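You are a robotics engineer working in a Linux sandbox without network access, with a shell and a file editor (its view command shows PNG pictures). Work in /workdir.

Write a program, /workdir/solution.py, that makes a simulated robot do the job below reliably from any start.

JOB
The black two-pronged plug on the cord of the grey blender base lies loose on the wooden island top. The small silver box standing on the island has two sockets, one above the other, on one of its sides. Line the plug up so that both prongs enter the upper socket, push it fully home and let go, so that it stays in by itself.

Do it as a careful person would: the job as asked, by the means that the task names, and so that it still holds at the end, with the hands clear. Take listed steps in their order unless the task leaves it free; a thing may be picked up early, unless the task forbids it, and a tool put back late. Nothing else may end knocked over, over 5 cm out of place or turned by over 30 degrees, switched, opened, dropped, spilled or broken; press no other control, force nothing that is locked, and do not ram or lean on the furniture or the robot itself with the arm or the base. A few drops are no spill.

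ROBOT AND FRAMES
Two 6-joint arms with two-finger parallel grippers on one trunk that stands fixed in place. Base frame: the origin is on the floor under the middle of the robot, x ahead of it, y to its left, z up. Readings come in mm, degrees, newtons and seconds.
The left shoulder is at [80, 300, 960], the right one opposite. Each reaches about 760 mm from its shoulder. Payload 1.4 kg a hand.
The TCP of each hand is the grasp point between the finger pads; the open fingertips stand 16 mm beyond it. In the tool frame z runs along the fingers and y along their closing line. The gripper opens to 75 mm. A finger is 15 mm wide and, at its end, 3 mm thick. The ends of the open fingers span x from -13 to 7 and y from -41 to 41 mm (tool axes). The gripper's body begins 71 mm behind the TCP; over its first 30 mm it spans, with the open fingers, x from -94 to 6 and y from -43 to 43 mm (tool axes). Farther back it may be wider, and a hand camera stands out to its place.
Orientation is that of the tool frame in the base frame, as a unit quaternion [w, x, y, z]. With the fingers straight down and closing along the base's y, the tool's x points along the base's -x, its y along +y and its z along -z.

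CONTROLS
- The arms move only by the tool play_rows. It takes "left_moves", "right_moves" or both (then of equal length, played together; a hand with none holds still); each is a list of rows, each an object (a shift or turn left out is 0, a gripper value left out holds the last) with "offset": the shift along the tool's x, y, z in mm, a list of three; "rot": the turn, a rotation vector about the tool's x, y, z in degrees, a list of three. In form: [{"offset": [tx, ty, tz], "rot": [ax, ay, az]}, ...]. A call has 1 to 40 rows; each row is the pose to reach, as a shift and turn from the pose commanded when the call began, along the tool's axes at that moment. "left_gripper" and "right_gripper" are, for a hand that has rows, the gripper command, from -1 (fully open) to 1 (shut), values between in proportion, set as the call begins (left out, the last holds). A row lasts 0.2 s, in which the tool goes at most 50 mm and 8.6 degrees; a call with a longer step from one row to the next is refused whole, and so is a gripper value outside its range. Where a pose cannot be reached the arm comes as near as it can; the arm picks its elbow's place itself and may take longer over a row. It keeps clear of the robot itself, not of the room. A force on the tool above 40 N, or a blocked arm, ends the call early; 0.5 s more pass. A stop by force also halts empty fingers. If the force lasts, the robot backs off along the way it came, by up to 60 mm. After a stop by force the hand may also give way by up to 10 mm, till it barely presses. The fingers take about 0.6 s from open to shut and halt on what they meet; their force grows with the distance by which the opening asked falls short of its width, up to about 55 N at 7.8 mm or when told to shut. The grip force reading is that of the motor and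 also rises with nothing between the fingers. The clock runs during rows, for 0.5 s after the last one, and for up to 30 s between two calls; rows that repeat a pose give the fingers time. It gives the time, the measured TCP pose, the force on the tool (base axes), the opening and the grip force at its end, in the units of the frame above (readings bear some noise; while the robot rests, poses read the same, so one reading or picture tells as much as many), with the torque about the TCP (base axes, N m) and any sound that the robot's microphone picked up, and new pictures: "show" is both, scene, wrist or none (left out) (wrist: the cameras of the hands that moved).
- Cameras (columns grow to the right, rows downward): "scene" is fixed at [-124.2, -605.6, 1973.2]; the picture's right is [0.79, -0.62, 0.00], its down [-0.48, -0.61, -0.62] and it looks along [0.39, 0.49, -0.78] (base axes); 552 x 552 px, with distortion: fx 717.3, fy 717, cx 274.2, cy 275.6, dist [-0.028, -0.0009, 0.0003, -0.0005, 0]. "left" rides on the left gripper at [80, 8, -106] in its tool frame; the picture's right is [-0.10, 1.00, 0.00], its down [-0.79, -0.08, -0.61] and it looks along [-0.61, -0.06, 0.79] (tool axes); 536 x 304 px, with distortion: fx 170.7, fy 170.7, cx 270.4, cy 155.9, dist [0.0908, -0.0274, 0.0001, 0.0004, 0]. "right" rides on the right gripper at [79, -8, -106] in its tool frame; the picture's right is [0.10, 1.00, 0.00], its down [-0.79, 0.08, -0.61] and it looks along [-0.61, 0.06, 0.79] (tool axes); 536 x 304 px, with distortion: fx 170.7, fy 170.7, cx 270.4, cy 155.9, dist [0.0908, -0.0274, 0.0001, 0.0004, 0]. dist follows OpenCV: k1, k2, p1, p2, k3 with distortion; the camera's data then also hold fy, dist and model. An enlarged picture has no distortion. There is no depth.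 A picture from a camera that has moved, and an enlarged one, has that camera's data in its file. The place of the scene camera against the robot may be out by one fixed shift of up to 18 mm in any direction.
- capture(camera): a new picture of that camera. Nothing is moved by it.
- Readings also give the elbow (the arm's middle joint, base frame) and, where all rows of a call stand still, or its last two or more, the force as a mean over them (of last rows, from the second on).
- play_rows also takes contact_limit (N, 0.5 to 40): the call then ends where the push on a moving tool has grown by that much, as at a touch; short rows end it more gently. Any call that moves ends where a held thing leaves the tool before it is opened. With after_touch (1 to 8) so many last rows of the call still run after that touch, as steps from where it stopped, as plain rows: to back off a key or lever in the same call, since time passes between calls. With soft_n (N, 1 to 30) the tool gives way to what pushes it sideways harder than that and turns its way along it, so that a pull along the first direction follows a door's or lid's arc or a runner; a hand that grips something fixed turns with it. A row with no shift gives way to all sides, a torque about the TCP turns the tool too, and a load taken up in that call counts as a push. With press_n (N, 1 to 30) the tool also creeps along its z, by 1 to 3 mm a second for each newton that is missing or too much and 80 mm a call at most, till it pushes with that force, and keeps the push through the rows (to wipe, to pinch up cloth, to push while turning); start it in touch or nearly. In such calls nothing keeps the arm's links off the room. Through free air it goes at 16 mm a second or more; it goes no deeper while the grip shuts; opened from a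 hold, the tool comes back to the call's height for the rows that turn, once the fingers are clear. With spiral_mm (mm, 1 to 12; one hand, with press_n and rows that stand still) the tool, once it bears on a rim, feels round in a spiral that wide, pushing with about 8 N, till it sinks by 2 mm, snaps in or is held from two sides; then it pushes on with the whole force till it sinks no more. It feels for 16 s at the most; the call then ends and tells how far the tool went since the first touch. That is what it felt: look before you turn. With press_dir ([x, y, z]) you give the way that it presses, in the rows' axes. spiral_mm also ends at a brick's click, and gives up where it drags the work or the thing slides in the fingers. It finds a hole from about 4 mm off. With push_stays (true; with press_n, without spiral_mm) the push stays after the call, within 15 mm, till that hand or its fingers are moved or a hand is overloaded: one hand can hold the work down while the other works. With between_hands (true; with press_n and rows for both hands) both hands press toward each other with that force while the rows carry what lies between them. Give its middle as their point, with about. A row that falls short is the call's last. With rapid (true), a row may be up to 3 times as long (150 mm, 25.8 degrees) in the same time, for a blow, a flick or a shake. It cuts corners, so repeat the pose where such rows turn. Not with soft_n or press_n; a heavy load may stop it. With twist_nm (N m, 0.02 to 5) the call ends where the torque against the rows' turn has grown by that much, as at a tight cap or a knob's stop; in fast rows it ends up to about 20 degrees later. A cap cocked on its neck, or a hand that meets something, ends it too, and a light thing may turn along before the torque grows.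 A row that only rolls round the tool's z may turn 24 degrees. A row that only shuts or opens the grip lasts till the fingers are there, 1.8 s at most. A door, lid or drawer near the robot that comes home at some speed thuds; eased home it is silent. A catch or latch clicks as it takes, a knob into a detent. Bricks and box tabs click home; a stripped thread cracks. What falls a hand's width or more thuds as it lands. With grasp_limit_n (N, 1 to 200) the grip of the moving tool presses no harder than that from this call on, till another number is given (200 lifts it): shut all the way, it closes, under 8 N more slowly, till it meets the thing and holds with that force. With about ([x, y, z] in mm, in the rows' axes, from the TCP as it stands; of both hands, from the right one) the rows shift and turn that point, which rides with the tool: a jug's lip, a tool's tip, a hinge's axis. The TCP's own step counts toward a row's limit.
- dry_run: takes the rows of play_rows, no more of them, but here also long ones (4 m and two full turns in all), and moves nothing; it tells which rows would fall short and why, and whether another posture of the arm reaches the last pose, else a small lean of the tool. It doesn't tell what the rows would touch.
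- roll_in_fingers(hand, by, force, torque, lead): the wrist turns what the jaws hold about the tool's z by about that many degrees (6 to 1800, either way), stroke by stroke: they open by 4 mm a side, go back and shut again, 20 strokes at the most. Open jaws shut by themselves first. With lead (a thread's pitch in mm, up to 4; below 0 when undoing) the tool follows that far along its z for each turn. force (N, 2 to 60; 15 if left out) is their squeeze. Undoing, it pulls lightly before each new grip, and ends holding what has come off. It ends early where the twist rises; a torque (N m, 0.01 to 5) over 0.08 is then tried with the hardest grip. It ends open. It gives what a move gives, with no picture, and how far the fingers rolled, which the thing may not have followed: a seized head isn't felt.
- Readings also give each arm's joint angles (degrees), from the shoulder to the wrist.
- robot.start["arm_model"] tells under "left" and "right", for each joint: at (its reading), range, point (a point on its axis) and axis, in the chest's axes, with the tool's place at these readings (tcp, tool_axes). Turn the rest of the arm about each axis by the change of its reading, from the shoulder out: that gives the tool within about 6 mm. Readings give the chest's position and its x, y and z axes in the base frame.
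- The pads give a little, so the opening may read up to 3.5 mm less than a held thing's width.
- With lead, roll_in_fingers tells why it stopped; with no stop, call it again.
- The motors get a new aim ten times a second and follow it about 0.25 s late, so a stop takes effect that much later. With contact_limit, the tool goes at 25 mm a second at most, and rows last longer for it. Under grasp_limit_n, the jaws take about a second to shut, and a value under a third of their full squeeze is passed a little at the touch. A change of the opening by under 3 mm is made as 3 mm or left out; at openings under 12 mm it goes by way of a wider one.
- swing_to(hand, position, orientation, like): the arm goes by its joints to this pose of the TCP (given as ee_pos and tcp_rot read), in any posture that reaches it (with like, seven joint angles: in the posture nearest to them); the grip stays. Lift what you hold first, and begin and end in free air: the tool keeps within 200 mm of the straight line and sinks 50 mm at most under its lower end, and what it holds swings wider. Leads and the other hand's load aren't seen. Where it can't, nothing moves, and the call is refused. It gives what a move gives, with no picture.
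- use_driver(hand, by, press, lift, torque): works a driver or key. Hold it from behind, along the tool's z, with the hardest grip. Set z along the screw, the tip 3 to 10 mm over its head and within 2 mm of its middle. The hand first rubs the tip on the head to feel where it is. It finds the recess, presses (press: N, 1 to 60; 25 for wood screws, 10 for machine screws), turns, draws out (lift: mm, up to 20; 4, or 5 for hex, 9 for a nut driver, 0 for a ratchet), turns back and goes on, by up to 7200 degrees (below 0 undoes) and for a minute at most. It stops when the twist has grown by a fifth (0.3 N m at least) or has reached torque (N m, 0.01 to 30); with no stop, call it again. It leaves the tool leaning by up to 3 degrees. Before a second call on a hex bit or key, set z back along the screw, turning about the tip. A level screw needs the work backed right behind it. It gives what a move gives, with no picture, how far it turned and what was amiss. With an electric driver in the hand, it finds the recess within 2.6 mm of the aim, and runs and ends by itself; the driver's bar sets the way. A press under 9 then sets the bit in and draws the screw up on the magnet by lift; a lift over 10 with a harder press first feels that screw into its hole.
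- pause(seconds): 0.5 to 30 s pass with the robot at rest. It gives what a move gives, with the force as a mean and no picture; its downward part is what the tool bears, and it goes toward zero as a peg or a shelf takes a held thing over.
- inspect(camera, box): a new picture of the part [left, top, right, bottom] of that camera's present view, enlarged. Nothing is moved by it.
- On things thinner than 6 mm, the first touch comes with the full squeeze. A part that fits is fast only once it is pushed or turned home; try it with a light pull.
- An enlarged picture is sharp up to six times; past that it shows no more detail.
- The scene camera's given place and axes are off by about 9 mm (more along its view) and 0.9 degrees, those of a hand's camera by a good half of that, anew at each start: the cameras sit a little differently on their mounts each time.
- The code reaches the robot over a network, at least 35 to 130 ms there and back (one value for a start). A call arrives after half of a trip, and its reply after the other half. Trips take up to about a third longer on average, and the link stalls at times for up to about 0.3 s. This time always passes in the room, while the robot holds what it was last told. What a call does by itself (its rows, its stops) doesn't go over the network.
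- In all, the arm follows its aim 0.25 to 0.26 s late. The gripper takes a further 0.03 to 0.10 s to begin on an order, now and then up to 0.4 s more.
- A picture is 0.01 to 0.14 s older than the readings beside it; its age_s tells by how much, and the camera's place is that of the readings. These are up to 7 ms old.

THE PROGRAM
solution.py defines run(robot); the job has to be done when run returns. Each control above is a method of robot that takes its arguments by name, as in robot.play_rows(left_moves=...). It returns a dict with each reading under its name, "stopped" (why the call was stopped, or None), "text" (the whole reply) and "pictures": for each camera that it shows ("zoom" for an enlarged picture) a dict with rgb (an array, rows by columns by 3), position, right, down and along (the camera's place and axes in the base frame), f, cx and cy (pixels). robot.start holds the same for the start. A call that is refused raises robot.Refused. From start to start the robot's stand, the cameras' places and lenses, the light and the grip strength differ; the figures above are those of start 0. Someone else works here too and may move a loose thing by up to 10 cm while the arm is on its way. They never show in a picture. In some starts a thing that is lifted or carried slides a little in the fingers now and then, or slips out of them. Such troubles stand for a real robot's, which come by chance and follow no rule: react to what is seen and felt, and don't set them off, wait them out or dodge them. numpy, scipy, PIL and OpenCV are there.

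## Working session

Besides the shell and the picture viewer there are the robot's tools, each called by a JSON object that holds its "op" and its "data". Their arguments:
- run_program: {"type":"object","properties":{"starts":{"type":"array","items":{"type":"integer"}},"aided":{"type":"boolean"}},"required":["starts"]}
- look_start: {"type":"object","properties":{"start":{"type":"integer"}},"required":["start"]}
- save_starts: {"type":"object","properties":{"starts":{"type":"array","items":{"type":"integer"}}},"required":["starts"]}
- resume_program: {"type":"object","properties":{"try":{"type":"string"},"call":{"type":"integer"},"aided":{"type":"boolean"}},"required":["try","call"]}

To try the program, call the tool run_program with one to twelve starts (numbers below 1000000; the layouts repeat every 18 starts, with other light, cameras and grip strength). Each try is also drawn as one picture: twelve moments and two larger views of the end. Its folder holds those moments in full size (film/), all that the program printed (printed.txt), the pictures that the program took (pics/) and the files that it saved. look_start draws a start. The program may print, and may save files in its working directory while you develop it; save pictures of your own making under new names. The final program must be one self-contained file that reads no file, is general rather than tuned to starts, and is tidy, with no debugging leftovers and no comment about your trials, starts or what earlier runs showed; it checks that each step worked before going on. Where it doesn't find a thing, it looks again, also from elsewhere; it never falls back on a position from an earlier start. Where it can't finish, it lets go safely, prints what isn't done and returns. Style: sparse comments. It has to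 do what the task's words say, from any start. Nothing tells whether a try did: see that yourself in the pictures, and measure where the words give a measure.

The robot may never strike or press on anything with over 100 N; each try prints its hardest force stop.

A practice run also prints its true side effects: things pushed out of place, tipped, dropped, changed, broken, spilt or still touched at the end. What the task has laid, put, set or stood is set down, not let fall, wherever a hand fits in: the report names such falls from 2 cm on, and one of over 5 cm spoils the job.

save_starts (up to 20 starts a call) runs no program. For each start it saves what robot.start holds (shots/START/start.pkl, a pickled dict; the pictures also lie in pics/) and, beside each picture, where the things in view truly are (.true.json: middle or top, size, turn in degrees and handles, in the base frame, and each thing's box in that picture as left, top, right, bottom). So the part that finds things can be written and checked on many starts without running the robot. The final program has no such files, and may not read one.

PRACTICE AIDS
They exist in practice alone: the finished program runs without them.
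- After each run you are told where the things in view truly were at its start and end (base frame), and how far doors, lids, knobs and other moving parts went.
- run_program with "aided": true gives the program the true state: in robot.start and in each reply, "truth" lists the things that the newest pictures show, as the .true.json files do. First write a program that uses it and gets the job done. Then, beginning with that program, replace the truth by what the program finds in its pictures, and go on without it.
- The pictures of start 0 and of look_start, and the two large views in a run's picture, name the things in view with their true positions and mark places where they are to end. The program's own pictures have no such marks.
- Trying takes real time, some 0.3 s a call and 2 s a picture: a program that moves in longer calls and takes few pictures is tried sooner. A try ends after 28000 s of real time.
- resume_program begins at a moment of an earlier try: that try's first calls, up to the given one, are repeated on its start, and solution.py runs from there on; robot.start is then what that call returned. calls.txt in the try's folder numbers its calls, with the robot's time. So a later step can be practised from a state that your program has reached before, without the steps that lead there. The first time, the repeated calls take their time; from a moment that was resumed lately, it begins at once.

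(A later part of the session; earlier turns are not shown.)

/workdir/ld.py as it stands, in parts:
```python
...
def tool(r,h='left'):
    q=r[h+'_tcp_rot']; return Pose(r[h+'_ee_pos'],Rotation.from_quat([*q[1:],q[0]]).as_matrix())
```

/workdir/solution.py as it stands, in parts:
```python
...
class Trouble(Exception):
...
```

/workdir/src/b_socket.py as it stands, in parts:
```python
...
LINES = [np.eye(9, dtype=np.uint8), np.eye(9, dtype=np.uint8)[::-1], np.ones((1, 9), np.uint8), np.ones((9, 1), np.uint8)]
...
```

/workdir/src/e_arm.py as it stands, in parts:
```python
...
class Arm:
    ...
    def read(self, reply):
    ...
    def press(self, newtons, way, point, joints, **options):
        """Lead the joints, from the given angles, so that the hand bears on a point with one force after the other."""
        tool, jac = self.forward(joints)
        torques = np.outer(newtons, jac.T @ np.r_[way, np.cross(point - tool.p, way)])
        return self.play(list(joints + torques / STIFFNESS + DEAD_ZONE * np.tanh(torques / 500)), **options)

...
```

```bash
cd /workdir && cat mk.sh && wc -l src/* solution.py && cat solution.py | sed -n 1,420p
```

```text
cat src/*.py "$@" > solution.py; python3 -m py_compile solution.py
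  135 src/a_geo.py
  111 src/b_socket.py
  121 src/c_shape.py
   61 src/d_plug.py
   62 src/d_prongs.py
  186 src/e_arm.py
  338 src/f_job.py
 1014 solution.py
 2028 total
"""Plug the blender in: take the plug with the left hand, line it up by the hand camera, push it home."""
import re

import cv2
import numpy as np
from scipy import ndimage
from scipy.spatial.transform import Rotation

X, Y, Z = np.eye(3)


class Trouble(Exception):
    pass


# ---------------------------------------------------------------- geometry

def unit(v):
    v = np.asarray(v, float)
    return v / np.linalg.norm(v, axis=-1, keepdims=True)


def turn(vector):
    angle = np.linalg.norm(vector)
    if angle < 1e-12:
        return np.eye(3)
    x, y, z = np.asarray(vector) / angle
    k = np.array([[0, -z, y], [z, 0, -x], [-y, x, 0]])
    return np.eye(3) + np.sin(angle) * k + (1 - np.cos(angle)) * k @ k


def turn_vector(matrix):
    return Rotation.from_matrix(matrix).as_rotvec()


def axes(z, x):
    z = unit(z)
    x = unit(x - z * np.dot(x, z))
    return np.column_stack([x, np.cross(z, x), z])


def degrees_between(a, b):
    return np.degrees(np.arccos(np.clip(unit(a) @ unit(b), -1, 1)))


class Pose:
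    def __init__(self, p=(0, 0, 0), R=np.eye(3)):
        self.p, self.R = np.array(p, float), np.array(R, float)
        self.x, self.y, self.z = self.R.T

    def __matmul__(self, other):
        return Pose(self(other.p), self.R @ other.R)

    def __call__(self, points):
        return np.asarray(points, float) @ self.R.T + self.p

    def inv(self):
        return Pose(-self.R.T @ self.p, self.R.T)

    def shifted(self, shift):
        return Pose(self.p + shift, self.R)

    def nudged(self, step):
        """Shifted and turned along its own axes."""
        return self @ Pose(step[:3], turn(step[3:]))

    def step_to(self, other):
        between = self.inv() @ other
        return np.r_[between.p, turn_vector(between.R)]


def spread(mm, degrees):
    return np.r_[np.broadcast_to(mm, 3), np.radians(np.broadcast_to(degrees, 3))]


class View:
    def __init__(self, picture, pose=None):
        self.rgb = np.asarray(picture["rgb"], np.float32)
        self.grey = self.rgb.mean(2)
        self.warm = np.maximum(1.6 * self.rgb[..., 0] - self.rgb[..., 2], 0)
        self.size = np.array(self.grey.shape[::-1])
        self.pose = pose or Pose(picture["position"], axes(picture["along"], np.array(picture["right"])))
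        self.f = np.array([picture["f"], picture.get("fy") or picture["f"]])
        self.centre = np.array([picture["cx"], picture["cy"]])
        dist = picture.get("dist")
        self.dist = np.zeros(5) if dist is None else np.array(dist, float)

    def bend(self, xy):
        k1, k2, p1, p2, k3 = self.dist
        x, y = xy[..., 0], xy[..., 1]
        r = np.minimum(x * x + y * y, 3.0)
        gain = 1 + k1 * r + k2 * r ** 2 + k3 * r ** 3
        return np.stack([x * gain + 2 * p1 * x * y + p2 * (r + 2 * x * x),
                         y * gain + p1 * (r + 2 * y * y) + 2 * p2 * x * y], -1)

    def depth(self, points):
        return (np.asarray(points) - self.pose.p) @ self.pose.z

    def project(self, points):
        local = (np.asarray(points) - self.pose.p) @ self.pose.R
        return self.bend(local[..., :2] / np.maximum(local[..., 2:], 1.0)) * self.f + self.centre

    def ray(self, pixels):
        seen = (np.asarray(pixels, float) - self.centre) / self.f
        xy = seen
        for _ in range(12):
            xy = xy + seen - self.bend(xy)
        return unit(np.concatenate([xy, np.ones_like(xy[..., :1])], -1) @ self.pose.R.T)

    def on_plane(self, pixels, point, normal):
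        ray = self.ray(pixels)
        return self.pose.p + ray * (((point - self.pose.p) @ normal) / (ray @ normal))[..., None]

    def scale(self, point):
        """Pixels per millimetre at a point."""
        return self.f[0] / max(self.depth(point), 1.0)

    def shows(self, pixels, margin=0):
        return ((pixels >= margin) & (pixels <= self.size - 1 - margin)).all(-1)


def sample(image, pixels):
    return ndimage.map_coordinates(image, [pixels[..., 1], pixels[..., 0]], order=1, mode="nearest")


def fit_pose(pose, misfit, prior, doubt, rounds=6):
    """Robust Gauss-Newton fit of misfit(pose), given in units of its noise, tied to a prior."""
    delta = spread(0.01, 0.01)
    for _ in range(rounds):
        r = misfit(pose)
        jac = np.stack([(misfit(pose.nudged(d)) - r) / d.sum() for d in np.diag(delta)], 1)
        weight = 1 / (1 + (r / max(2.0, 2 * np.median(np.abs(r)))) ** 2)
        normal = jac.T @ (jac * weight[:, None]) + np.diag(doubt ** -2.0)
        pose = pose.nudged(np.linalg.solve(normal, pose.step_to(prior) / doubt ** 2 - jac.T @ (r * weight)))
    return pose


# ---------------------------------------------------------------- the socket
# Its frame: origin where the middle of the seated plug's face lies, z out of the plate, y up.

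SOCKET_PITCH = 42.0
SOCKET_HEIGHT = 89.0
SLOT_RISE = 3.0
EARTH_DROP = 7.4
HOLES = np.array([[x, y - drop, 0] for drop in (0, SOCKET_PITCH)
                  for x, y in ((-6.5, SLOT_RISE), (6.5, SLOT_RISE), (0, -EARTH_DROP))])
LINES = [np.eye(9, dtype=np.uint8), np.eye(9, dtype=np.uint8)[::-1], np.ones((1, 9), np.uint8), np.ones((9, 1), np.uint8)]


def dark_spots(view, span):
    """Middles of small dark marks, up to span pixels across, on a pale ground."""
    grey = cv2.GaussianBlur(view.grey, (0, 0), 0.6)
    kernel = np.ones((int(span) | 1,) * 2, np.uint8)
    ground = cv2.morphologyEx(cv2.GaussianBlur(grey, (0, 0), 1.0), cv2.MORPH_CLOSE, kernel)
    darkness = 1 - grey / np.maximum(ground, 1)
    labels, _ = ndimage.label((darkness > 0.17) & (ground > 60), np.ones((3, 3)))
    spots = []
    for index, box in enumerate(ndimage.find_objects(labels), 1):
        rows, cols = box
        if max(rows.stop - rows.start, cols.stop - cols.start) > 2.5 * span:
            continue
        if not view.shows(np.array([[cols.start, rows.start], [cols.stop, rows.stop]]), 3).all():
            continue
        wide = slice(rows.start - 3, rows.stop + 3), slice(cols.start - 3, cols.stop + 3)
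        mark = labels[wide] == index
        near = ndimage.binary_dilation(mark)
        rim = ndimage.binary_dilation(near, iterations=2) & ~near
        dark = darkness[wide]
        if dark[mark].max() < 0.27 or np.percentile(grey[wide][rim], 15) < 0.72 * np.median(ground[wide][rim]):
            continue
        share = dark / np.maximum(ndimage.maximum_filter(dark * near, 7), 0.2)
        row, col = ndimage.center_of_mass(np.clip(share - 0.3, 0, 0.5) * near)
        spots.append([col + wide[1].start, row + wide[0].start])
    return np.array(spots).reshape(-1, 2)


def pale_specks(view):
    """Pixels where small dark marks crowd on a white ground, the likeliest first."""
    white = view.rgb.min(2)
    ground = cv2.morphologyEx(white, cv2.MORPH_CLOSE, np.ones((5, 5), np.uint8))
    lines = np.max([cv2.morphologyEx(ground - white, cv2.MORPH_OPEN, kernel) for kernel in LINES], 0)
    plain = cv2.erode(ground, np.ones((9, 9), np.uint8)) > 0.7 * cv2.dilate(ground, np.ones((9, 9), np.uint8))
    score = cv2.GaussianBlur(np.clip(ground - white - lines - 8, 0, 40) * plain * (ground > 90), (0, 0), 6)
    rows, cols = np.nonzero((score == ndimage.maximum_filter(score, 45)) & (score > 0))
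    return np.column_stack([cols, rows])[np.argsort(-score[rows, cols])]


def fit_holes(view, holes, pixels, prior, doubt):
    pose = fit_pose(prior, lambda p: (view.project(p(holes)) - pixels).ravel() / 0.2, prior, doubt, 10)
    return pose, np.linalg.norm(view.project(pose(holes)) - pixels, axis=1).max()


def find_socket(view, nearest=110, farthest=700):
    """The pose of the upper socket, from the pattern of all six holes."""
    spots = dark_spots(view, 7 * view.f[0] / nearest)
    if len(spots) < 6:
        return None
    rays = view.ray(spots)
    middles = (spots[:, None] + spots[None]) / 2
    gaps = np.linalg.norm(spots[:, None] - spots[None], axis=2)
    found = []
    for i, j in zip(*np.nonzero(gaps > 15)):
        reach = np.linalg.lstsq(np.column_stack([rays[i], -rays[j]]), SOCKET_PITCH * Z, rcond=None)[0]
        ends = view.pose.p + rays[[i, j]] * reach[:, None]
        if not 0.8 * nearest < reach[0] < farthest or degrees_between(ends[0] - ends[1], Z) > 14:
            continue
        chosen = []
        for earth, end in zip((i, j), ends):
            middle = view.project(end + unit(ends[0] - ends[1]) * (SLOT_RISE + EARTH_DROP))
            miss = np.linalg.norm(middles - middle, axis=2) / gaps[i, j]
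            miss[(gaps < 0.04 * gaps[i, j]) | (gaps > 0.5 * gaps[i, j])] = 1
            a, b = np.unravel_index(miss.argmin(), miss.shape)
            if miss[a, b] < 0.04:
                chosen += [a, b, earth] if np.cross(rays[a], rays[b])[2] < 0 else [b, a, earth]
        if len(set(chosen)) < 6:
            continue
        facing = unit(-rays[i] * [1, 1, 0])
        for yaw in (-1, 0, 1):
            normal = turn(yaw * Z) @ facing
            guess = Pose(ends[0] + EARTH_DROP * Z, axes(normal, np.cross(Z, normal)))
            pose, miss = fit_holes(view, HOLES, spots[chosen], guess, spread(100, (8, 100, 8)))
            if miss < 0.5 + 0.008 * gaps[i, j] and degrees_between(pose.y, Z) < 12:
                found.append((miss + 0.05 * degrees_between(pose.y, Z), pose))
    return min(found, key=lambda f: f[0])[1] if found else None


def track_socket(view, guess, doubt):
    """The socket's pose near a guess, from the holes that are in view."""
    scale = view.scale(guess.p)
    spots = dark_spots(view, 7 * scale)
    expected = view.project(guess(HOLES))
    free = view.shows(expected, 2 * scale)
    if free.sum() < 3 or len(spots) < 3:
        return None
    holes, expected = HOLES[free], expected[free]
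    shifts = (spots[:, None] - expected[None]).reshape(-1, 2)
    shifts = shifts[np.linalg.norm(shifts, axis=1) < 3 * doubt[0] * scale]
    if not len(shifts):
        return None
    misses = np.linalg.norm(spots[None, None] - (expected[None] + shifts[:, None])[:, :, None], axis=3)
    misses = misses[np.minimum(misses.min(2), 2 * scale).sum(1).argmin()]
    matched = misses.min(1) < 2 * scale
    if matched.sum() < max(3, len(holes) - 1):
        return None
    pose, miss = fit_holes(view, holes[matched], spots[misses.argmin(1)[matched]], guess, doubt)
    return pose if miss < 0.4 + 0.2 * scale else None
# ---------------------------------------------------------------- dark things, by their outline

FAINT = 0.15


def block(low, high, bevel=0.0):
    low, high = np.array(low, float) + bevel, np.array(high, float) - bevel
    corners = np.array(list(np.ndindex(2, 2, 2)))
    ways = unit(corners[1:]) if bevel else np.zeros((1, 3))
    return np.concatenate([low + c * (high - low) + bevel * ways * (2 * c - 1) for c in corners])


def cone(z0, r0, z1, r1):
    around = np.arange(16) * np.pi / 8
    return np.array([[r * np.cos(a), r * np.sin(a), z] for z, r in ((z0, r0), (z1, r1)) for a in around])


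def find_edges(tone, pixels, normals, reach, shaded):
    """Along each normal, the distance to the step from dark to light, and its contrast.
    Where a shadow adjoins, the first step counts, else the strongest."""
    steps = np.arange(-int(reach) - 3, int(reach) + 4)
    across = normals[:, ::-1] * [1, -1]
    at = (pixels[:, None, None] + normals[:, None, None] * steps[:, None, None]
          + across[:, None, None] * np.arange(-1, 2)[:, None])
    profile = ndimage.gaussian_filter1d(sample(tone, at).mean(2), 0.7, axis=1)
    slope = np.gradient(profile, axis=1)
    level = np.log(profile + 20)
    contrast = np.roll(level, -2, 1) - np.roll(level, 2, 1)
    peak = (slope >= np.roll(slope, 1, 1)) & (slope > np.roll(slope, -1, 1)) & (np.abs(steps) <= reach)
    first = (peak & (contrast > FAINT)).argmax(1)
    strongest = (contrast * peak * np.exp(-0.7 * (steps / reach) ** 2)).argmax(1)
    best = np.where(shaded, first, strongest).clip(1, len(steps) - 2)
    rows = np.arange(len(pixels))
    before, here, after = (slope[rows, best + k] for k in (-1, 0, 1))
    fraction = np.clip(0.5 * (before - after) / np.minimum(before - 2 * here + after, -1e-6), -1, 1)
    return steps[best] + fraction, (contrast * peak)[rows, best]


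class Shape:
    """Dark convex parts. Covers, and clutter in the base frame, hide stretches of their outline."""

    def __init__(self, parts, covers=(), clutter=(), on_wood=False):
        self.parts, self.covers, self.clutter, self.on_wood = parts, covers, clutter, on_wood

    def tone(self, view):
        return view.warm if self.on_wood else view.grey

    def outline(self, view, pose):
        """Points of the outline and their outward normals in the picture."""
        scale = view.scale(pose.p)
        hulls = []
        for part in [*self.parts, *self.covers, *map(pose.inv(), self.clutter)]:
            pixels = view.project(pose(part))
            order = cv2.convexHull(pixels.astype(np.float32), returnPoints=False).ravel()
            side = np.roll(pixels[order], -1, 0) - pixels[order]
            length = np.linalg.norm(side, axis=1) + 1e-9
            hulls.append((part[order], pixels[order], length, side[:, ::-1] * [1, -1] / length[:, None]))
        found = []
        for index, (corners, _, length, normals) in enumerate(hulls[:len(self.parts)]):
            ends = np.r_[0, np.cumsum(length)]
            at = np.arange(0.3 * scale, ends[-1], 0.7 * scale)
            side = np.searchsorted(ends, at) - 1
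            along = (at - ends[side]) / length[side]
            points = corners[side] + along[:, None] * (np.roll(corners, -1, 0) - corners)[side]
            pixels = view.project(pose(points))
            keep = view.shows(pixels, 4)
            for other, (_, starts, _, outward) in enumerate(hulls):
                if other != index:
                    keep &= (pixels @ outward.T - (starts * outward).sum(1)).max(1) > 0.6 * scale
            found.append((points[keep], normals[side][keep]))
        return [np.concatenate(column) for column in zip(*found)]

    def search(self, view, pose, radius):
        """The best match to be had by sliding the shape across the view."""
        scale = view.scale(pose.p)
        points, normals = (column[::2] for column in self.outline(view, pose))
        if len(points) < 15:
            return pose
        level = np.log(cv2.GaussianBlur(self.tone(view), (0, 0), 0.5 * scale) + 20)
        steps = np.arange(-radius, radius + 0.1, 0.8) * scale
        shifts = np.stack(np.meshgrid(steps, steps), -1).reshape(-1, 1, 2)
        pixels = view.project(pose(points)) + shifts
        inside, outside = (sample(level, pixels + side * scale * normals) for side in (-1.2, 1.2))
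        score = np.clip(outside - inside, -0.2, 0.6).mean(1)
        ray = view.ray(view.project(pose.p) + shifts[score.argmax(), 0])
        return Pose(view.pose.p + ray * view.depth(pose.p) / (ray @ view.pose.z), pose.R)

    def fit(self, view, pose, prior, doubt, reaches=(3, 2, 1.3, 0.8, 0.6)):
        """The pose by the outline, and the share of that outline that the picture bears out."""
        for reach in reaches:
            if not 70 < view.depth(pose.p) < 1500:
                return pose, 0.0
            scale = view.scale(pose.p)
            points, normals = self.outline(view, pose)
            if len(points) < 40:
                return pose, 0.0
            pixels = view.project(pose(points))
            offset, contrast = find_edges(self.tone(view), pixels, normals, max(2.0, reach * scale),
                                          self.on_wood & (points[:, 2] < 2.5))
            good = contrast > FAINT
            if good.sum() < 25:
                return pose, 0.0
            edges = pixels + normals * offset[:, None]
            noise = (0.4 + 0.2 * reach * scale) / np.sqrt(np.clip(contrast[good] / 0.5, 0, 1))

            def misfit(p):
                return ((view.project(p(points)) - edges) * normals).sum(1)

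            pose = fit_pose(pose, lambda p: misfit(p)[good] / noise, prior, doubt, 2)
        return pose, float(np.mean(good * np.exp(-(misfit(pose) / (0.7 + 0.1 * scale)) ** 2)))

    def find(self, view, guesses, radius, doubt, depths=(0,)):
        """The best fit, starting from each guess at each depth along the line of sight."""
        fits = []
        for depth in depths:
            ray = unit(guesses[0].p - view.pose.p)
            shift = self.search(view, guesses[0].shifted(depth * ray), radius).p - guesses[0].p
            fits += [self.fit(view, guess.shifted(shift), guess, doubt) for guess in guesses]
        return max(fits, key=lambda fit: fit[1])


# ---------------------------------------------------------------- the fingers and the plug
# The plug's frame: origin in the middle of its face, z toward the cord, x from prong to prong.

def fingers(opening):
    sections = (16, (-4.6, 6.5), 2.9), (-8, (-25.8, 5.0), 8.3)
    return [np.array([[x, side * (opening / 2 + y), z] for z, xs, thick in sections for x in xs for y in (0, thick)])
            for side in (-1, 1)]


OPEN_FINGERS = Shape(fingers(75), covers=[block((-29, y, -20), (5, y + 17, -8)) for y in (-57, 40)])
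BODY = block((-11.8, -9.75, 0), (11.8, 9.75, 25.5), 3.5)
RELIEF = cone(25.5, 5.35, 35.3, 3.9)
CORD_STUB = cone(35, 4.0, 44, 4.0)
MIDDLE, NECK = np.array([[0, 0, 13.0], [0, 0, 37.0]])


def plug_shape(clutter=()):
    return Shape([BODY, RELIEF], [CORD_STUB], clutter, on_wood=True)


def dark_lumps(view, table):
    """Places on the table that may be the plug, the likeliest first."""
    xs, ys = (view.pose.p[i] + np.arange(-600, 600, 4.0) for i in (0, 1))
    points = np.stack([*np.meshgrid(xs, ys), np.full((len(ys), len(xs)), table + MIDDLE[2])], -1)
    valid = view.shows(view.project(points), 10) & (view.depth(points) > 90)
    ray = unit(points[valid] - view.pose.p)
    side = unit(np.cross(ray, Z))
    up = np.cross(side, ray)

    def ring(radius, count):
        angles = np.arange(count) * 2 * np.pi / count
        offsets = [radius * (np.cos(a) * side + np.sin(a) * up) for a in angles]
        return np.log([sample(view.grey, view.project(points[valid] + offset)) + 20 for offset in offsets])

    score = np.zeros(valid.shape)
    score[valid] = np.sort(ring(24, 10), 0)[2] - ring(6, 6).max(0)
    peaks = (score == ndimage.maximum_filter(score, 15)) & (score > 0.25)
    return points[peaks][np.argsort(-score[peaks])]


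def recognise_plug(view, point):
    """The plug near a point, turned any way, standing or else tipped toward a broad side: its pose, or None."""
    for tilts, doubt in ([0], (3, 3, 12)), ([-80, -50, -20, 20, 50, 80], (15, 10, 12)):
        turns = [turn(yaw * np.pi / 12 * Z) @ turn(np.radians(tilt) * X) for tilt in tilts for yaw in range(12)]
        guesses = [Pose(point - R @ MIDDLE, R) for R in turns]
        plug, quality = plug_shape().find(view, guesses, 12, spread((40, 40, 20), doubt), (-20, 0, 20, 40))
        if quality > 0.7 and abs(plug(MIDDLE)[2] - point[2]) < 30:
            if leans(plug):
                plug = plug.shifted(view.on_plane(view.project(plug(MIDDLE)), point, Z) - plug(MIDDLE))
            return plug if plug.x[0] > 0 else plug @ Pose(R=turn(np.pi * Z))


def stood_up(plug, heading=None):
```

```bash
cd /workdir && cat solution.py | sed -n 420,720p
```

```text
def stood_up(plug, heading=None):
    """The pose that the plug would have standing upright where it is."""
    return Pose(plug(MIDDLE) - MIDDLE, axes(Z, plug.x if heading is None else heading))


def leans(plug):
    return degrees_between(plug.z, Z) > 12


# The held plug is measured by lines that stay crisp, as its glossy sides mirror the room: the near prong's
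# four edges, the far prong's tip, the end of the relief and, in three stretches, the back of the body.
NEAR_PRONG = np.array([-7.05, -2.45, -3.25])
LINES_HELD = np.linspace(*np.array([
    [(-7.05, -5.5, -0.7), (-7.05, -5.5, -5.8)], [(-7.05, 0.6, -0.7), (-7.05, 0.6, -5.8)],
    [(-7.05, -4.9, 0.0), (-7.05, 0.0, 0.0)], [(-6.3, -4.9, -6.5), (-6.3, 0.0, -6.5)],
    [(6.3, -4.9, -6.5), (6.3, 0.0, -6.5)], [(-3.7, -1.6, 35.0), (-3.7, 1.6, 35.0)],
    [(-9.4, -3.0, 25.2), (-9.4, 3.0, 25.2)],
    [(-9.4, -7.0, 24.9), (-9.4, -5.4, 25.1)], [(-9.4, 5.0, 25.05), (-9.4, 6.6, 24.65)]]).swapaxes(0, 1), 9, axis=1)


def find_prong(view, guess, radius):
    """The pixel near a guess where a small square of brass stands out best."""
    red, green, blue = np.moveaxis(np.log(cv2.GaussianBlur(view.rgb, (0, 0), 1.0) + 2), 2, 0)
    brass = np.exp(-((2 * green - red - blue - 0.46) / 0.2) ** 4 - ((red - blue - 0.8) / 0.38) ** 4)
    inner, outer = (cv2.blur(brass, (int(mm * view.scale(guess)) | 1,) * 2) for mm in (6, 11))
    pixels = np.indices(view.size).T
    near = np.linalg.norm((pixels - view.project(guess)) / radius, axis=2) < view.scale(guess)
    row, col = np.unravel_index(np.where(near, inner - outer, -99).argmax(), near.shape)
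    return np.array([col, row], float), (inner - outer)[row, col]


def measure_held(view, guess):
    """The pose of the plug between flat fingers, and how well the picture bears out each of its lines."""
    pixel, brass = find_prong(view, guess(NEAR_PRONG), (4, 14))
    if brass < 0.2:
        return guess, np.zeros(len(LINES_HELD))
    ray = view.ray(pixel)
    anchor = view.pose.p + ray * np.linalg.norm(guess(NEAR_PRONG) - view.pose.p)
    ways = axes(ray, guess.y).T
    level = np.moveaxis(np.log(cv2.GaussianBlur(view.rgb, (0, 0), 0.7) + 30), 2, 0)

    def place(step):
        R = turn(np.radians(step[3]) * guess.y) @ guess.R
        return Pose(anchor + step[:3] @ ways - R @ NEAR_PRONG, R)

    def support(steps):
        pixels = view.project([place(step)(LINES_HELD) for step in steps])
        normals = unit(pixels[:, :, -1:] - pixels[:, :, :1])[..., ::-1] * [1, -1]
        rise = np.stack([(sample(c, pixels + normals) - sample(c, pixels - normals)).mean(2) for c in level], -1)
        beyond_tip = ((pixels[:, :, 0] - pixels[:, 3:4, 0]) * normals[:, :, 0]).sum(2) / view.scale(anchor)
        found = np.sqrt(np.minimum(np.linalg.norm(rise, axis=2), 0.8))
        found[:, 4] = np.interp(np.abs(beyond_tip[:, 4]), (0.4, 1.2), (0, 1)) * (found[:, 4] - 0.45) + 0.45
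        darkening = beyond_tip * rise.sum(2) < 0
        found[:, 5:7] *= np.where(darkening[:, 5:7], 1, (0, 0.6))
        found[:, 7:] *= 0.6
        return found

    def climb(depth):
        best = np.array([0, 0, depth, 0.0])
        for pair, spans, lines in (((0, 1), (1.0, 2.0), 4), ((2, 3), (5, 12), 9), ((0, 1), (0.6, 1.5), 9),
                                   ((2, 3), (3, 4), 9), ((0, 1), (0.3, 0.3), 9)):
            steps = np.tile(best, (21 * 21, 1))
            steps[:, pair] += (np.indices((21, 21)).reshape(2, -1).T / 10 - 1) * spans
            found = support(steps)
            scores = found[:, :lines].sum(1) - steps[:, 2:] ** 2 @ (0.001, 0.002)
            best = steps[scores.argmax()]
        return scores.max(), place(best), found[scores.argmax()]

    return max(map(climb, (-14, -7, 0, 7)), key=lambda fit: fit[0])[1:]


# ---------------------------------------------------------------- the left arm and its camera

DEAD_ZONE = np.radians([0.16, 0.5, 0.4, 0.25, 0.1, 0.1])
STIFFNESS = np.array([80.0, 80.0, 80.0, 10.0, 10.0, 10.0]) * 1000  # N mm per radian
FULL_OPENING = 75.0
SWIVEL, WRIST_PITCH, WRIST_ROLL = 0, 3, 5


class Arm:
    """Moves are planned joint by joint, so that the command can lead each joint by its friction."""

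    def __init__(self, robot):
        self.robot = robot
        model = robot.start["arm_model"]["left"]
        chest = Pose(robot.start["chest position"], np.transpose(robot.start["chest axes"]))
        self.used = np.linalg.norm(model["axis"], axis=1) > 0.5
        self.zero = np.radians(model["at"])[self.used]
        self.limits = np.radians(model["range"])[self.used].T + np.radians([[1.5], [-1.5]])
        self.pivots = chest(model["point"])[self.used]
        self.hinges = unit(np.array(model["axis"])[self.used] @ chest.R.T)
        self.home = chest @ Pose(model["tcp"], axes(model["tool_axes"][2], np.array(model["tool_axes"][0])))
        self.lead = np.zeros(6)
        self.snapped = False
        self.knocks = 0
        self.read(robot.start)
        self.lens = View(robot.start["pictures"]["left"])
        self.mount = self.tool.inv() @ self.lens.pose

    def read(self, reply):
        self.reply = reply
        w, x, y, z = reply["left_tcp_rot"]
        self.tool = Pose(reply["left_ee_pos"], Rotation.from_quat([x, y, z, w]).as_matrix())
        self.joints = self.solve(self.tool, np.radians(reply["left_joint angles"])[self.used], False)[0]
        self.opening = reply["left_opening"]
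        for sound in re.findall("snap|pop", str(reply.get("heard"))):
            self.snapped = sound == "snap"

    def forward(self, joints):
        """The tool's pose and Jacobian."""
        chain, pivots, hinges = Pose(), [], []
        for pivot, hinge, angle in zip(self.pivots, self.hinges, joints - self.zero):
            pivots.append(chain(pivot))
            hinges.append(chain.R @ hinge)
            R = turn(hinge * angle)
            chain = chain @ Pose(pivot - R @ pivot, R)
        tool = chain @ self.home
        return tool, np.vstack([np.cross(hinges, tool.p - pivots).T, np.transpose(hinges)])

    def solve(self, target, joints, limited=True):
        weight = np.repeat([1.0, 200.0], 3)
        for _ in range(40):
            tool, jac = self.forward(joints)
            miss = weight * np.r_[target.p - tool.p, turn_vector(target.R @ tool.R.T)]
            if np.linalg.norm(miss) < 0.02:
                break
            jac = jac * weight[:, None]
            step = np.linalg.solve(jac.T @ jac + 25 * np.eye(6), jac.T @ miss)
            joints = joints + step * min(1, 0.3 / np.abs(step).max())
            if limited:
                joints = np.clip(joints, *self.limits)
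        return joints, np.linalg.norm(miss) < 1.0

    def plan(self, target, stride=25.0, joints=None):
        """Joint angles along the straight way to a pose, or None where it leaves the arm's reach."""
        joints = self.joints if joints is None else joints
        start = self.forward(joints)[0]
        step = start.step_to(target)
        count = int(min(38, 1 + max(np.linalg.norm(step[:3]) / stride, np.degrees(np.linalg.norm(step[3:])) / 5)))
        path = []
        for i in range(1, count + 1):
            joints, reached = self.solve(start.nudged(step * i / count), joints)
            if not reached:
                return None
            path.append(joints)
        return path

    def play(self, commands, **options):
        start = self.forward(self.joints + self.lead)[0]
        steps = [start.step_to(self.forward(joints)[0]) for joints in commands]
        rows = [{"offset": step[:3].tolist(), "rot": np.degrees(step[3:]).tolist()} for step in steps]
        try:
            reply = self.robot.play_rows(left_moves=rows + rows[-1:], **options)
        except self.robot.Refused as refusal:
            raise Trouble(f"a move was refused ({refusal})")
        self.read(reply)
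        self.lead = np.zeros(6) if reply["stopped"] else commands[-1] - self.joints
        return reply["stopped"]

    def lead_along(self, path):
        """Commands for a path, and the way that each joint goes last."""
        commands, lead, sense = [], np.clip(self.lead, -DEAD_ZONE, DEAD_ZONE), np.zeros(6)
        mark = self.joints
        for joints in path:
            moving = np.abs(joints - mark) > np.radians(0.04)
            sense = np.where(moving, np.sign(joints - mark), sense)
            lead, mark = np.where(moving, sense * DEAD_ZONE, lead), np.where(moving, joints, mark)
            commands.append(joints + lead)
        return commands, sense

    def move(self, target, stride=25.0, touching=False):
        path = self.plan(target, stride)
        if path is None:
            raise Trouble("the arm cannot reach there")
        before = self.joints
        commands, sense = self.lead_along(path)
        self.follow(commands)
        if not touching:
            followed = (sense != 0) & (np.abs(self.joints - before) > np.radians(0.1))
            self.lead = np.where(followed, sense * DEAD_ZONE, np.clip(self.lead, -DEAD_ZONE, DEAD_ZONE))

    def follow(self, commands):
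        stopped = self.play(commands)
        if stopped:
            self.knocks += "force" in stopped
            raise Trouble(f"a move was stopped ({stopped})")

    def relax(self):
        self.follow([self.joints])

    def press(self, newtons, way, point, joints, **options):
        """Lead the joints, from the given angles, so that the hand bears on a point with one force after the other."""
        tool, jac = self.forward(joints)
        torques = np.outer(newtons, jac.T @ np.r_[way, np.cross(point - tool.p, way)])
        return self.play(list(joints + torques / STIFFNESS + DEAD_ZONE * np.tanh(torques / 500)), **options)

    def shove(self, way, point, joints):
        """Press up to the robot's own force limit, then drop whatever push is left."""
        self.press([4, 8, 12, 16, 20, 20, 20, 20], way, point, joints, press_n=28, press_dir=(way @ self.tool.R).tolist())
        self.read(self.robot.swing_to(hand="left", position=self.reply["left_ee_pos"],
                                      orientation=self.reply["left_tcp_rot"], like=self.reply["left_joint angles"]))
        self.lead = np.zeros(6)

    def turn_joint(self, index, angle, rows=1):
        """Only this joint is told to move, so friction holds the others where they are."""
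        start, step = self.joints + self.lead, np.eye(6)[index] * angle / rows
        self.follow([start + step * i for i in range(1, rows + 1)])

    def sweep(self, index, point):
        """How a point that rides with the hand moves, per radian of a joint."""
        tool, jac = self.forward(self.joints)
        return jac[:3, index] + np.cross(jac[3:, index], point - tool.p)

    def level(self, excess, point, up, tolerance):
        """Take out a height error with the wrist alone, in steps that its friction lets through."""
        self.relax()
        for _ in range(8):
            high = excess()
            if abs(high) < tolerance:
                break
            joint = WRIST_PITCH if abs(high) > 1.8 else WRIST_ROLL
            self.turn_joint(joint, -np.clip(high, -2.5, 2.5) / (self.sweep(joint, self.tool(point)) @ up))

    def grip(self, opening):
        lead = self.lead
        stopped = self.play([self.joints + lead], left_gripper=1 - 2 * opening / FULL_OPENING)
        self.lead = self.lead if stopped else lead

    def camera(self):
        self.lens.pose = self.tool @ self.mount
        return self.lens

    def picture(self):
        return View(self.robot.capture(camera="left")["pictures"]["left"], self.camera().pose)

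    def enlarge(self, pixel, width):
        size = self.lens.size
        half = np.clip(width, 90, size[0] - 2) / 2 * size / size[0]
        middle = np.clip(pixel, half, size - half)
        box = [int(edge) for edge in (*(middle - half), *(middle + half))]
        return View(self.robot.inspect(camera="left", box=box)["pictures"]["zoom"], self.camera().pose)

    def look_at(self, points, margin):
        lens = self.camera()
        pixels = lens.project(points)
        span = np.ptp(pixels, axis=0) + 2 * margin * lens.scale(np.mean(points, 0))
        return self.enlarge((pixels.min(0) + pixels.max(0)) / 2, (span / lens.size).max() * lens.size[0])

    def calibrate(self):
        """Place the camera against the open fingers, where its own picture shows them."""
        view = self.look_at(self.tool(np.concatenate(fingers(FULL_OPENING))), 18)
        seen, quality = OPEN_FINGERS.find(view, [self.tool], 18, spread(6, 0.3), (-6, 6))
        if quality > 0.5:
            self.mount = seen.inv() @ view.pose
        return quality > 0.5


# ---------------------------------------------------------------- the job

def leaning(pitch, azimuth=0.0):
    """Fingers ahead and down by pitch degrees, closing sideways."""
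    return turn(np.radians(azimuth) * Z) @ turn(np.radians(90 + pitch) * Y)


LOOKOUTS = [Pose((390, 190, 1050), leaning(58)), Pose((420, 40, 1070), leaning(52, 10)),
            Pose((380, 280, 1080), leaning(58, -30)), Pose((400, 100, 1100), leaning(50, -15))]
FINGERTIP = np.array([0, 0, 16.0])
PINCH = np.array([1.5, 0, 12.3])
GRASP = Pose(PINCH - leaning(19) @ FINGERTIP, leaning(19))
KEYED = Pose(R=turn(np.pi * Z))
APPROACH = ([-60, 0, 79], 40), ([-36, 0, 57], 2.5), ([-22, 0, 45], 0.5)
LIFT = 45.0
SIGHT_GAP, SIGHT_HEIGHT = 35.0, 37.0
SIGHTINGS = 2.1, 1.85, 1.6, 1.4, 1.2, 1.0
MOUTH = 2.5
AIM_TRIM = np.array([-1.3, -0.4, 0])
AIMS = np.array([(0, 0), (2.8, 0), (-2.8, 0), (0, 0), (0, -2.8), (0, 2.8), (3, 3), (-3, -3), (3, -3), (-3, 3)])
PUSHES = 25, 29, 35
CRAMPED, ROOM = 60.0, 170.0
ATTEMPTS = 8


class Job:
    def __init__(self, robot):
        self.arm = Arm(robot)
        self.calibrated = False
        self.socket = None
        self.held = None
        self.measures = []
        self.taken = None
        self.overreach = 0.0
        self.refusals = 0

    def spot_socket(self):
        for pixel in pale_specks(self.arm.picture())[:5]:
            socket = find_socket(self.arm.enlarge(pixel, 180))
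            if socket:
                return socket

    def spot_plug(self):
        view = self.arm.picture()
```

```bash
cd /workdir && cat solution.py | sed -n 720,1014p
```

```text
        view = self.arm.picture()
        for point in dark_lumps(view, self.socket.p[2] - SOCKET_HEIGHT)[:4]:
            plug = recognise_plug(self.arm.look_at([point], 30), point)
            if plug and self.arm.plan(stood_up(plug, self.heading(plug)) @ GRASP):
                return plug

    def survey(self, spot, name):
        for lookout in LOOKOUTS:
            if self.arm.plan(lookout):
                self.arm.move(lookout)
                self.calibrated = self.calibrated or self.arm.calibrate()
                found = spot()
                if found:
                    return found, lookout
        raise Trouble(f"the {name} was not found")

    def clutter(self):
        return [self.arm.tool(finger) for finger in fingers(self.arm.opening)]

    def follow_plug(self, plug, slack):
        """Before a dark background the outline gives the plug's direction, but not its distance.
        From low down a highlight passes for its edge, so it may come out farther only by the slack."""
        guess = plug if leans(plug) else stood_up(plug)
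        fits = []
        for reach in 15, 40:
            view = self.arm.look_at(plug(np.concatenate([BODY, RELIEF])), reach)
            doubt = spread(reach / 2, 8 if leans(plug) else (3, 0.7, 1))
            fits.append(plug_shape(self.clutter()).find(view, [guess], reach, doubt, (-reach / 2, 0, reach / 2)))
            if fits[-1][1] > 0.6:
                break
        seen, quality = max(fits, key=lambda fit: fit[1])
        if quality < 0.25:
            raise Trouble("the plug is not where it was seen")
        ray, distance = seen.p - view.pose.p, np.linalg.norm(plug.p - view.pose.p)
        if quality > 0.6:
            return Pose(view.pose.p + unit(ray) * min(np.linalg.norm(ray), distance + slack), seen.R)
        return Pose(view.pose.p + unit(ray) * distance, plug.R)

    def before_box(self):
        """A level frame at the socket: x along the plate and away from the robot, y across it."""
        along = np.cross(self.socket.z, Z)
        return Pose(self.socket.p, axes(Z, along * np.sign(along[0])))

    def room(self, point):
        return self.before_box().inv()(point)[1]

    def heading(self, plug):
        """The way to come at the plug: along its width, as far as the box leaves the hand room for that."""
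        box = self.before_box()
        most = np.clip((self.room(plug.p) - 58) / 65, -0.5, 0.7)
        return turn(np.clip(np.arctan2(plug.x @ box.y, plug.x @ box.x), -0.6, most) * Z) @ box.x

    def close_in(self, plug, opening, heading=None):
        """Come up to the plug in stages, looking anew from each."""
        self.arm.grip(opening)
        for standoff, slack in APPROACH:
            self.arm.move(stood_up(plug, heading) @ GRASP.shifted(standoff), 15)
            plug = self.follow_plug(plug, slack)
        return plug

    def reach_down(self, tip, heading):
        """A flat hand keeps the broad fingers behind the cord, whose arch would twist the plug if squeezed."""
        arm = self.arm
        hand = Pose(tip, axes(Z, heading)) @ GRASP.shifted(-PINCH)
        arm.move(hand.shifted(6 * (Z - heading)), 10)
        arm.move(hand, 3)
        arm.level(lambda: (arm.tool(FINGERTIP) - tip)[2], FINGERTIP, Z, 1.8)

    def take(self, tip, heading):
        arm = self.arm
        self.reach_down(tip, heading)
        self.held, self.measures, self.taken = GRASP.inv(), [], arm.tool
        for opening in 30, 0, 0:
            arm.grip(opening)
        if arm.opening < 3:
            raise Trouble("the fingers missed the plug")
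        arm.move(self.taken.shifted(LIFT * Z), 10)

    def clear_of_box(self, point):
        return point + max(0, 25 - self.room(point)) * self.before_box().y

    def rearrange(self, plug, heading):
        """Bring an awkward plug into the open. One that fell over is swept by its foot, till the cord rights it.
        Close to the box the fingers cannot open round the body, so they fetch it by the neck."""
        out = self.before_box().y
        if plug.z @ out > 0.55:
            plug = self.close_in(plug, 0, heading)
            self.reach_down(self.clear_of_box(plug(MIDDLE) - 28 * out + 8 * heading), heading)
            self.arm.move(self.arm.tool.shifted((125 - self.room(self.arm.tool(FINGERTIP))) * out), 5, touching=True)
            self.let_go(20)
        elif self.room(plug.p) < CRAMPED:
            self.take(self.clear_of_box(self.close_in(plug, 30, heading)(NECK)) + 6 * heading, heading)
        else:
            self.take(self.close_in(plug, 60, heading)(MIDDLE) + 6 * heading, heading)
        self.put_back()

    def pick(self):
        for _ in range(4):
            plug, _ = self.survey(self.spot_plug, "plug")
            heading = self.heading(plug)
            if self.room(plug.p) > CRAMPED and not leans(plug) and degrees_between(heading, stood_up(plug).x) < 6:
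                plug = stood_up(self.close_in(plug, 52))
                self.take(plug(PINCH - self.overreach * X), plug.x)
                return self.see_held()
            self.rearrange(plug, heading)
        raise Trouble("the plug does not stand where it can be taken")

    def see_held(self):
        """The middle of the last three measurements counts, as one alone may be the light's doing."""
        if not 16.5 < self.arm.opening < 21.5:
            raise Trouble("the plug is not squarely between the fingers")
        guess = self.arm.tool @ self.held
        seen, support = measure_held(self.arm.look_at(guess(LINES_HELD.reshape(-1, 3)), 13), guess)
        self.measures = self.measures[-2:] + [(GRASP.inv().step_to(self.arm.tool.inv() @ seen), support.sum() > 4.5)]
        clear = [step for step, is_clear in self.measures if is_clear]
        if 2 * len(clear) < len(self.measures):
            raise Trouble("the plug cannot be made out in the hand")
        self.held = GRASP.inv().nudged(np.median(clear, 0))
        across, _, along = self.held.inv()(FINGERTIP)
        if len(self.measures) == 1:
            self.overreach += np.clip(0.7 * (across - PINCH[0]), -6, 6)
        if not (-5 < across < 9 and 7.5 < along < 17) or degrees_between(self.held.z, GRASP.inv().z) > 9:
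            raise Trouble("the plug has slipped in the fingers")

    def see_socket(self, margin):
        view = self.arm.look_at(self.socket(HOLES), margin)
        socket = find_socket(view, 90, 300) or track_socket(view, self.socket, spread(margin / 3, 2))
        self.socket = socket or self.socket
        return socket is not None

    def hand_at(self, gap, aim=(0, 0), lean=0.0):
        """The hand's pose that holds the plug before the socket, leaning away from the plate by some degrees."""
        return self.socket @ Pose([*aim, gap]) @ KEYED @ Pose(R=turn(np.radians(lean - 1.5) * Y)) @ self.held.inv()

    def height(self, hand):
        """How far before the plate the camera is."""
        return self.socket.inv()(hand(self.arm.mount.p))[2]

    def face(self):
        return self.arm.tool(self.held.p)

    def gap(self):
        return self.socket.inv()(self.face())[2]

    def slant(self):
        """The sideways run of the swivel joint's arc, per millimetre of gap."""
        way = self.arm.sweep(SWIVEL, self.face()) @ self.socket.R
        return way[:2] / way[2]

    def offer(self, gap, aim=(0, 0), stride=10):
        self.arm.move(self.hand_at(gap, aim + self.slant() * min(gap - MOUTH, 10)), stride)

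    def miss(self, aim):
        """How far from the aim the swivel joint alone would land the plug."""
        return self.socket.inv()(self.face())[:2] - self.slant() * (self.gap() - MOUTH) - aim

    def line_up(self):
        """The camera loses the holes near the plate, so the drift of their sightings is carried forward.
        The first one is left out of that: the joints came to it from the other side of their play."""
        lean = np.interp(SIGHT_HEIGHT, [self.height(self.hand_at(SIGHT_GAP, lean=a)) for a in (0, 20)], (0, 20))
        shares, places, levels = [], [], []
        for share in SIGHTINGS:
            self.arm.move(self.hand_at(share * SIGHT_GAP, lean=share * lean), 10)
            self.see_held()
            if self.see_socket(12 if shares else 30):
                shares.append(share)
                places.append(self.socket.p)
                levels.append(self.socket([0, 0, self.gap()])[2])
        if len(shares) < 4:
            raise Trouble("the socket cannot be made out from near by")
        x, y, _ = np.polyfit(shares[1:], places[1:], 1)[1]
        self.socket = Pose((x, y, np.mean(levels[1:])), self.socket.R) @ Pose(AIM_TRIM)

    def take_aim(self, aim):
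        self.offer(22, aim, 5)
        self.see_held()
        for gap in 14, 10.5, 9, 9, 9:
            self.offer(gap, aim)
            if gap < 12 and abs(self.miss(aim)[0]) < 0.6 and abs(self.miss(aim)[1]) < 5:
                break
        self.arm.level(lambda: self.miss(aim)[1], self.held.p, self.socket.y, 0.5)

    def enter(self):
        """Bring the plug lightly onto the plate. In the holes it no longer slides when the arm reaches on."""
        arm = self.arm
        arm.turn_joint(SWIVEL, -(self.gap() + 9) / (arm.sweep(SWIVEL, self.face()) @ self.socket.z), 12)
        for depth in 6, 10:
            before = self.face()
            arm.move(arm.tool.shifted(-depth * self.socket.z), 2, touching=True)
        slid = np.linalg.norm(self.face() - before)
        arm.relax()
        arm.relax()
        return slid < 2.2

    def push_home(self):
        """Push harder each time until it snaps, then try it with a pull, a firmer one if no snap was heard.
        Each push ebbs at once: were it held, its long lead would count as a blocked arm."""
        arm = self.arm
        joints, face, way = arm.joints, self.face(), -self.socket.z
        for peak in PUSHES:
            rise = np.arange(4, peak - 1, 4)
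            stopped = arm.press([*rise, peak, *rise[::-1]], way, face, joints)
            if stopped or arm.snapped:
                break
        if not arm.snapped and self.refusals:
            arm.shove(way, face, arm.joints)
        arm.press(np.array([0, 0.5, 1, 1]) * (3 if arm.snapped else 8), -way, face, joints)
        fast = np.linalg.norm(self.face() - face) < 6
        arm.relax()
        self.refusals += not fast
        return fast

    def plug_in(self):
        self.arm.move(self.hand_at(100), 15)
        self.see_held()
        self.line_up()
        for aim in AIMS:
            for _ in range(3):
                self.take_aim(aim)
                entered = self.enter()
                if entered and self.push_home():
                    return
                self.arm.move(self.arm.tool.shifted(10 * self.socket.z), 4)
                if not entered:
                    break
        raise Trouble("the prongs did not go home in the holes")

    def let_go(self, rise):
        """Empty fingers draw back before they open, so as not to upset a plug that fell beside them."""
        arm = self.arm
        self.held = None
        if arm.opening > 3:
            arm.grip(32)
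            arm.grip(FULL_OPENING)
        retreats = [arm.tool.shifted(rise * Z - back * arm.tool.z) for back in (80, 65, 50, 35)]
        arm.move(next(filter(arm.plan, retreats), retreats[-1]), 10)
        arm.grip(FULL_OPENING)

    def put_back(self):
        """Stand whatever the fingers still hold on the table, square to the robot's reach and well before the box."""
        arm, box = self.arm, self.before_box()
        if self.held is None:
            return
        plug = self.taken @ GRASP.inv()
        hand = Pose(plug.p + max(0, ROOM - self.room(plug.p)) * box.y, box.R) @ GRASP
        try:
            arm.grip(0)
            if arm.opening > 3:
                if self.gap() < 60 and abs(arm.tool.y[2]) > 0.7:
                    arm.move(arm.tool.shifted((90 - self.gap()) * box.y), 8)
                arm.move(hand.shifted(LIFT * Z), 12)
                arm.move(hand.shifted((-10 if arm.opening > 16.5 else 10) * Z), 5, touching=True)
                arm.relax()
        finally:
            self.let_go(40)

    def is_seated(self, socket, lookout):
        """From where the bare socket was first seen, its white face must now be covered by the black plug."""
        self.arm.move(lookout)
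        view = self.arm.look_at(socket(HOLES), 25)
        upper, lower = (np.median(sample(view.grey, view.project(socket(block((-4, y - 4, 6), (4, y + 4, 12))))))
                        for y in (0, -SOCKET_PITCH))
        return upper < 0.6 * lower

    def attempt(self):
        try:
            self.pick()
            self.plug_in()
        except Trouble as trouble:
            print("Starting over:", trouble)
            self.put_back()
        else:
            self.let_go(0)

    def run(self):
        self.arm.move(self.arm.tool.shifted(90 * Z))
        socket, lookout = self.survey(self.spot_socket, "socket")
        for _ in range(ATTEMPTS):
            self.socket = socket
            try:
                self.attempt()
            except Trouble as trouble:
                print("Letting go was not smooth:", trouble)
            if self.is_seated(socket, lookout):
                return
            if self.arm.knocks > 1:
                raise Trouble("the hand keeps running into something")
        raise Trouble("no attempt held")


def run(robot):
    try:
        Job(robot).run()
    except Trouble as trouble:
        print("Not done: the plug is not in the upper socket;", trouble)
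```

```bash
cd /workdir && printf '\n\n' >> src/b_socket.py && python3 - <<'EOF'
import re
p='src/b_socket.py'
s=open(p).read()
old='LINES = [np.eye(9, dtype=np.uint8), np.eye(9, dtype=np.uint8)[::-1], np.ones((1, 9), np.uint8), np.ones((9, 1), np.uint8)]'
new='STROKES = [np.uint8(kernel) for kernel in (np.eye(9), np.eye(9)[::-1], np.ones((1, 9)), np.ones((9, 1)))]'
assert old in s
s=s.replace(old,new).replace('for kernel in LINES]','for kernel in STROKES]')
open(p,'w').write(s)
p='src/e_arm.py'
s=open(p).read()
old='''        self.press([4, 8, 12, 16, 20, 20, 20, 20], way, point, joints, press_n=28, press_dir=(way @ self.tool.R).tolist())
        self.read(self.robot.swing_to(hand="left", position=self.reply["left_ee_pos"],
                                      orientation=self.reply["left_tcp_rot"], like=self.reply["left_joint angles"]))
        self.lead = np.zeros(6)
'''
new='''        ramp = [4, 8, 12, 16, 20, 20, 20, 20]
        self.press(ramp, way, point, joints, press_n=28, press_dir=(way @ self.tool.R).tolist())
        here = self.reply
        try:
            self.read(self.robot.swing_to(hand="left", position=here["left_ee_pos"],
                                          orientation=here["left_tcp_rot"], like=here["left_joint angles"]))
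        except self.robot.Refused as refusal:
            raise Trouble(f"a move was refused ({refusal})")
        self.lead = np.zeros(6)
'''
assert old in s
s=s.replace(old,new)
open(p,'w').write(s)
EOF
sh mk.sh && awk 'length>120' solution.py; python3 -c "
import numpy as np, cv2
K=[np.uint8(kernel) for kernel in (np.eye(9), np.eye(9)[::-1], np.ones((1, 9)), np.ones((9, 1)))]
im=np.random.rand(30,30).astype(np.float32)
for k in K: print(k.shape,k.dtype,k.flags['C_CONTIGUOUS'], cv2.morphologyEx(im,cv2.MORPH_OPEN,k).mean())
K2=[np.eye(9, dtype=np.uint8), np.eye(9, dtype=np.uint8)[::-1], np.ones((1, 9), np.uint8), np.ones((9, 1), np.uint8)]
for k in K2: print(cv2.morphologyEx(im,cv2.MORPH_OPEN,k).mean())
"; grep -n "truth\|open(\|pickle" solution.py; cp solution.py tmp/solution_final_1.py
```

```text
(9, 9) uint8 True 0.17011593
(9, 9) uint8 True 0.18233266
(1, 9) uint8 True 0.17319906
(9, 1) uint8 True 0.17061864
0.17011593
0.18233266
0.17319906
0.17061864
```

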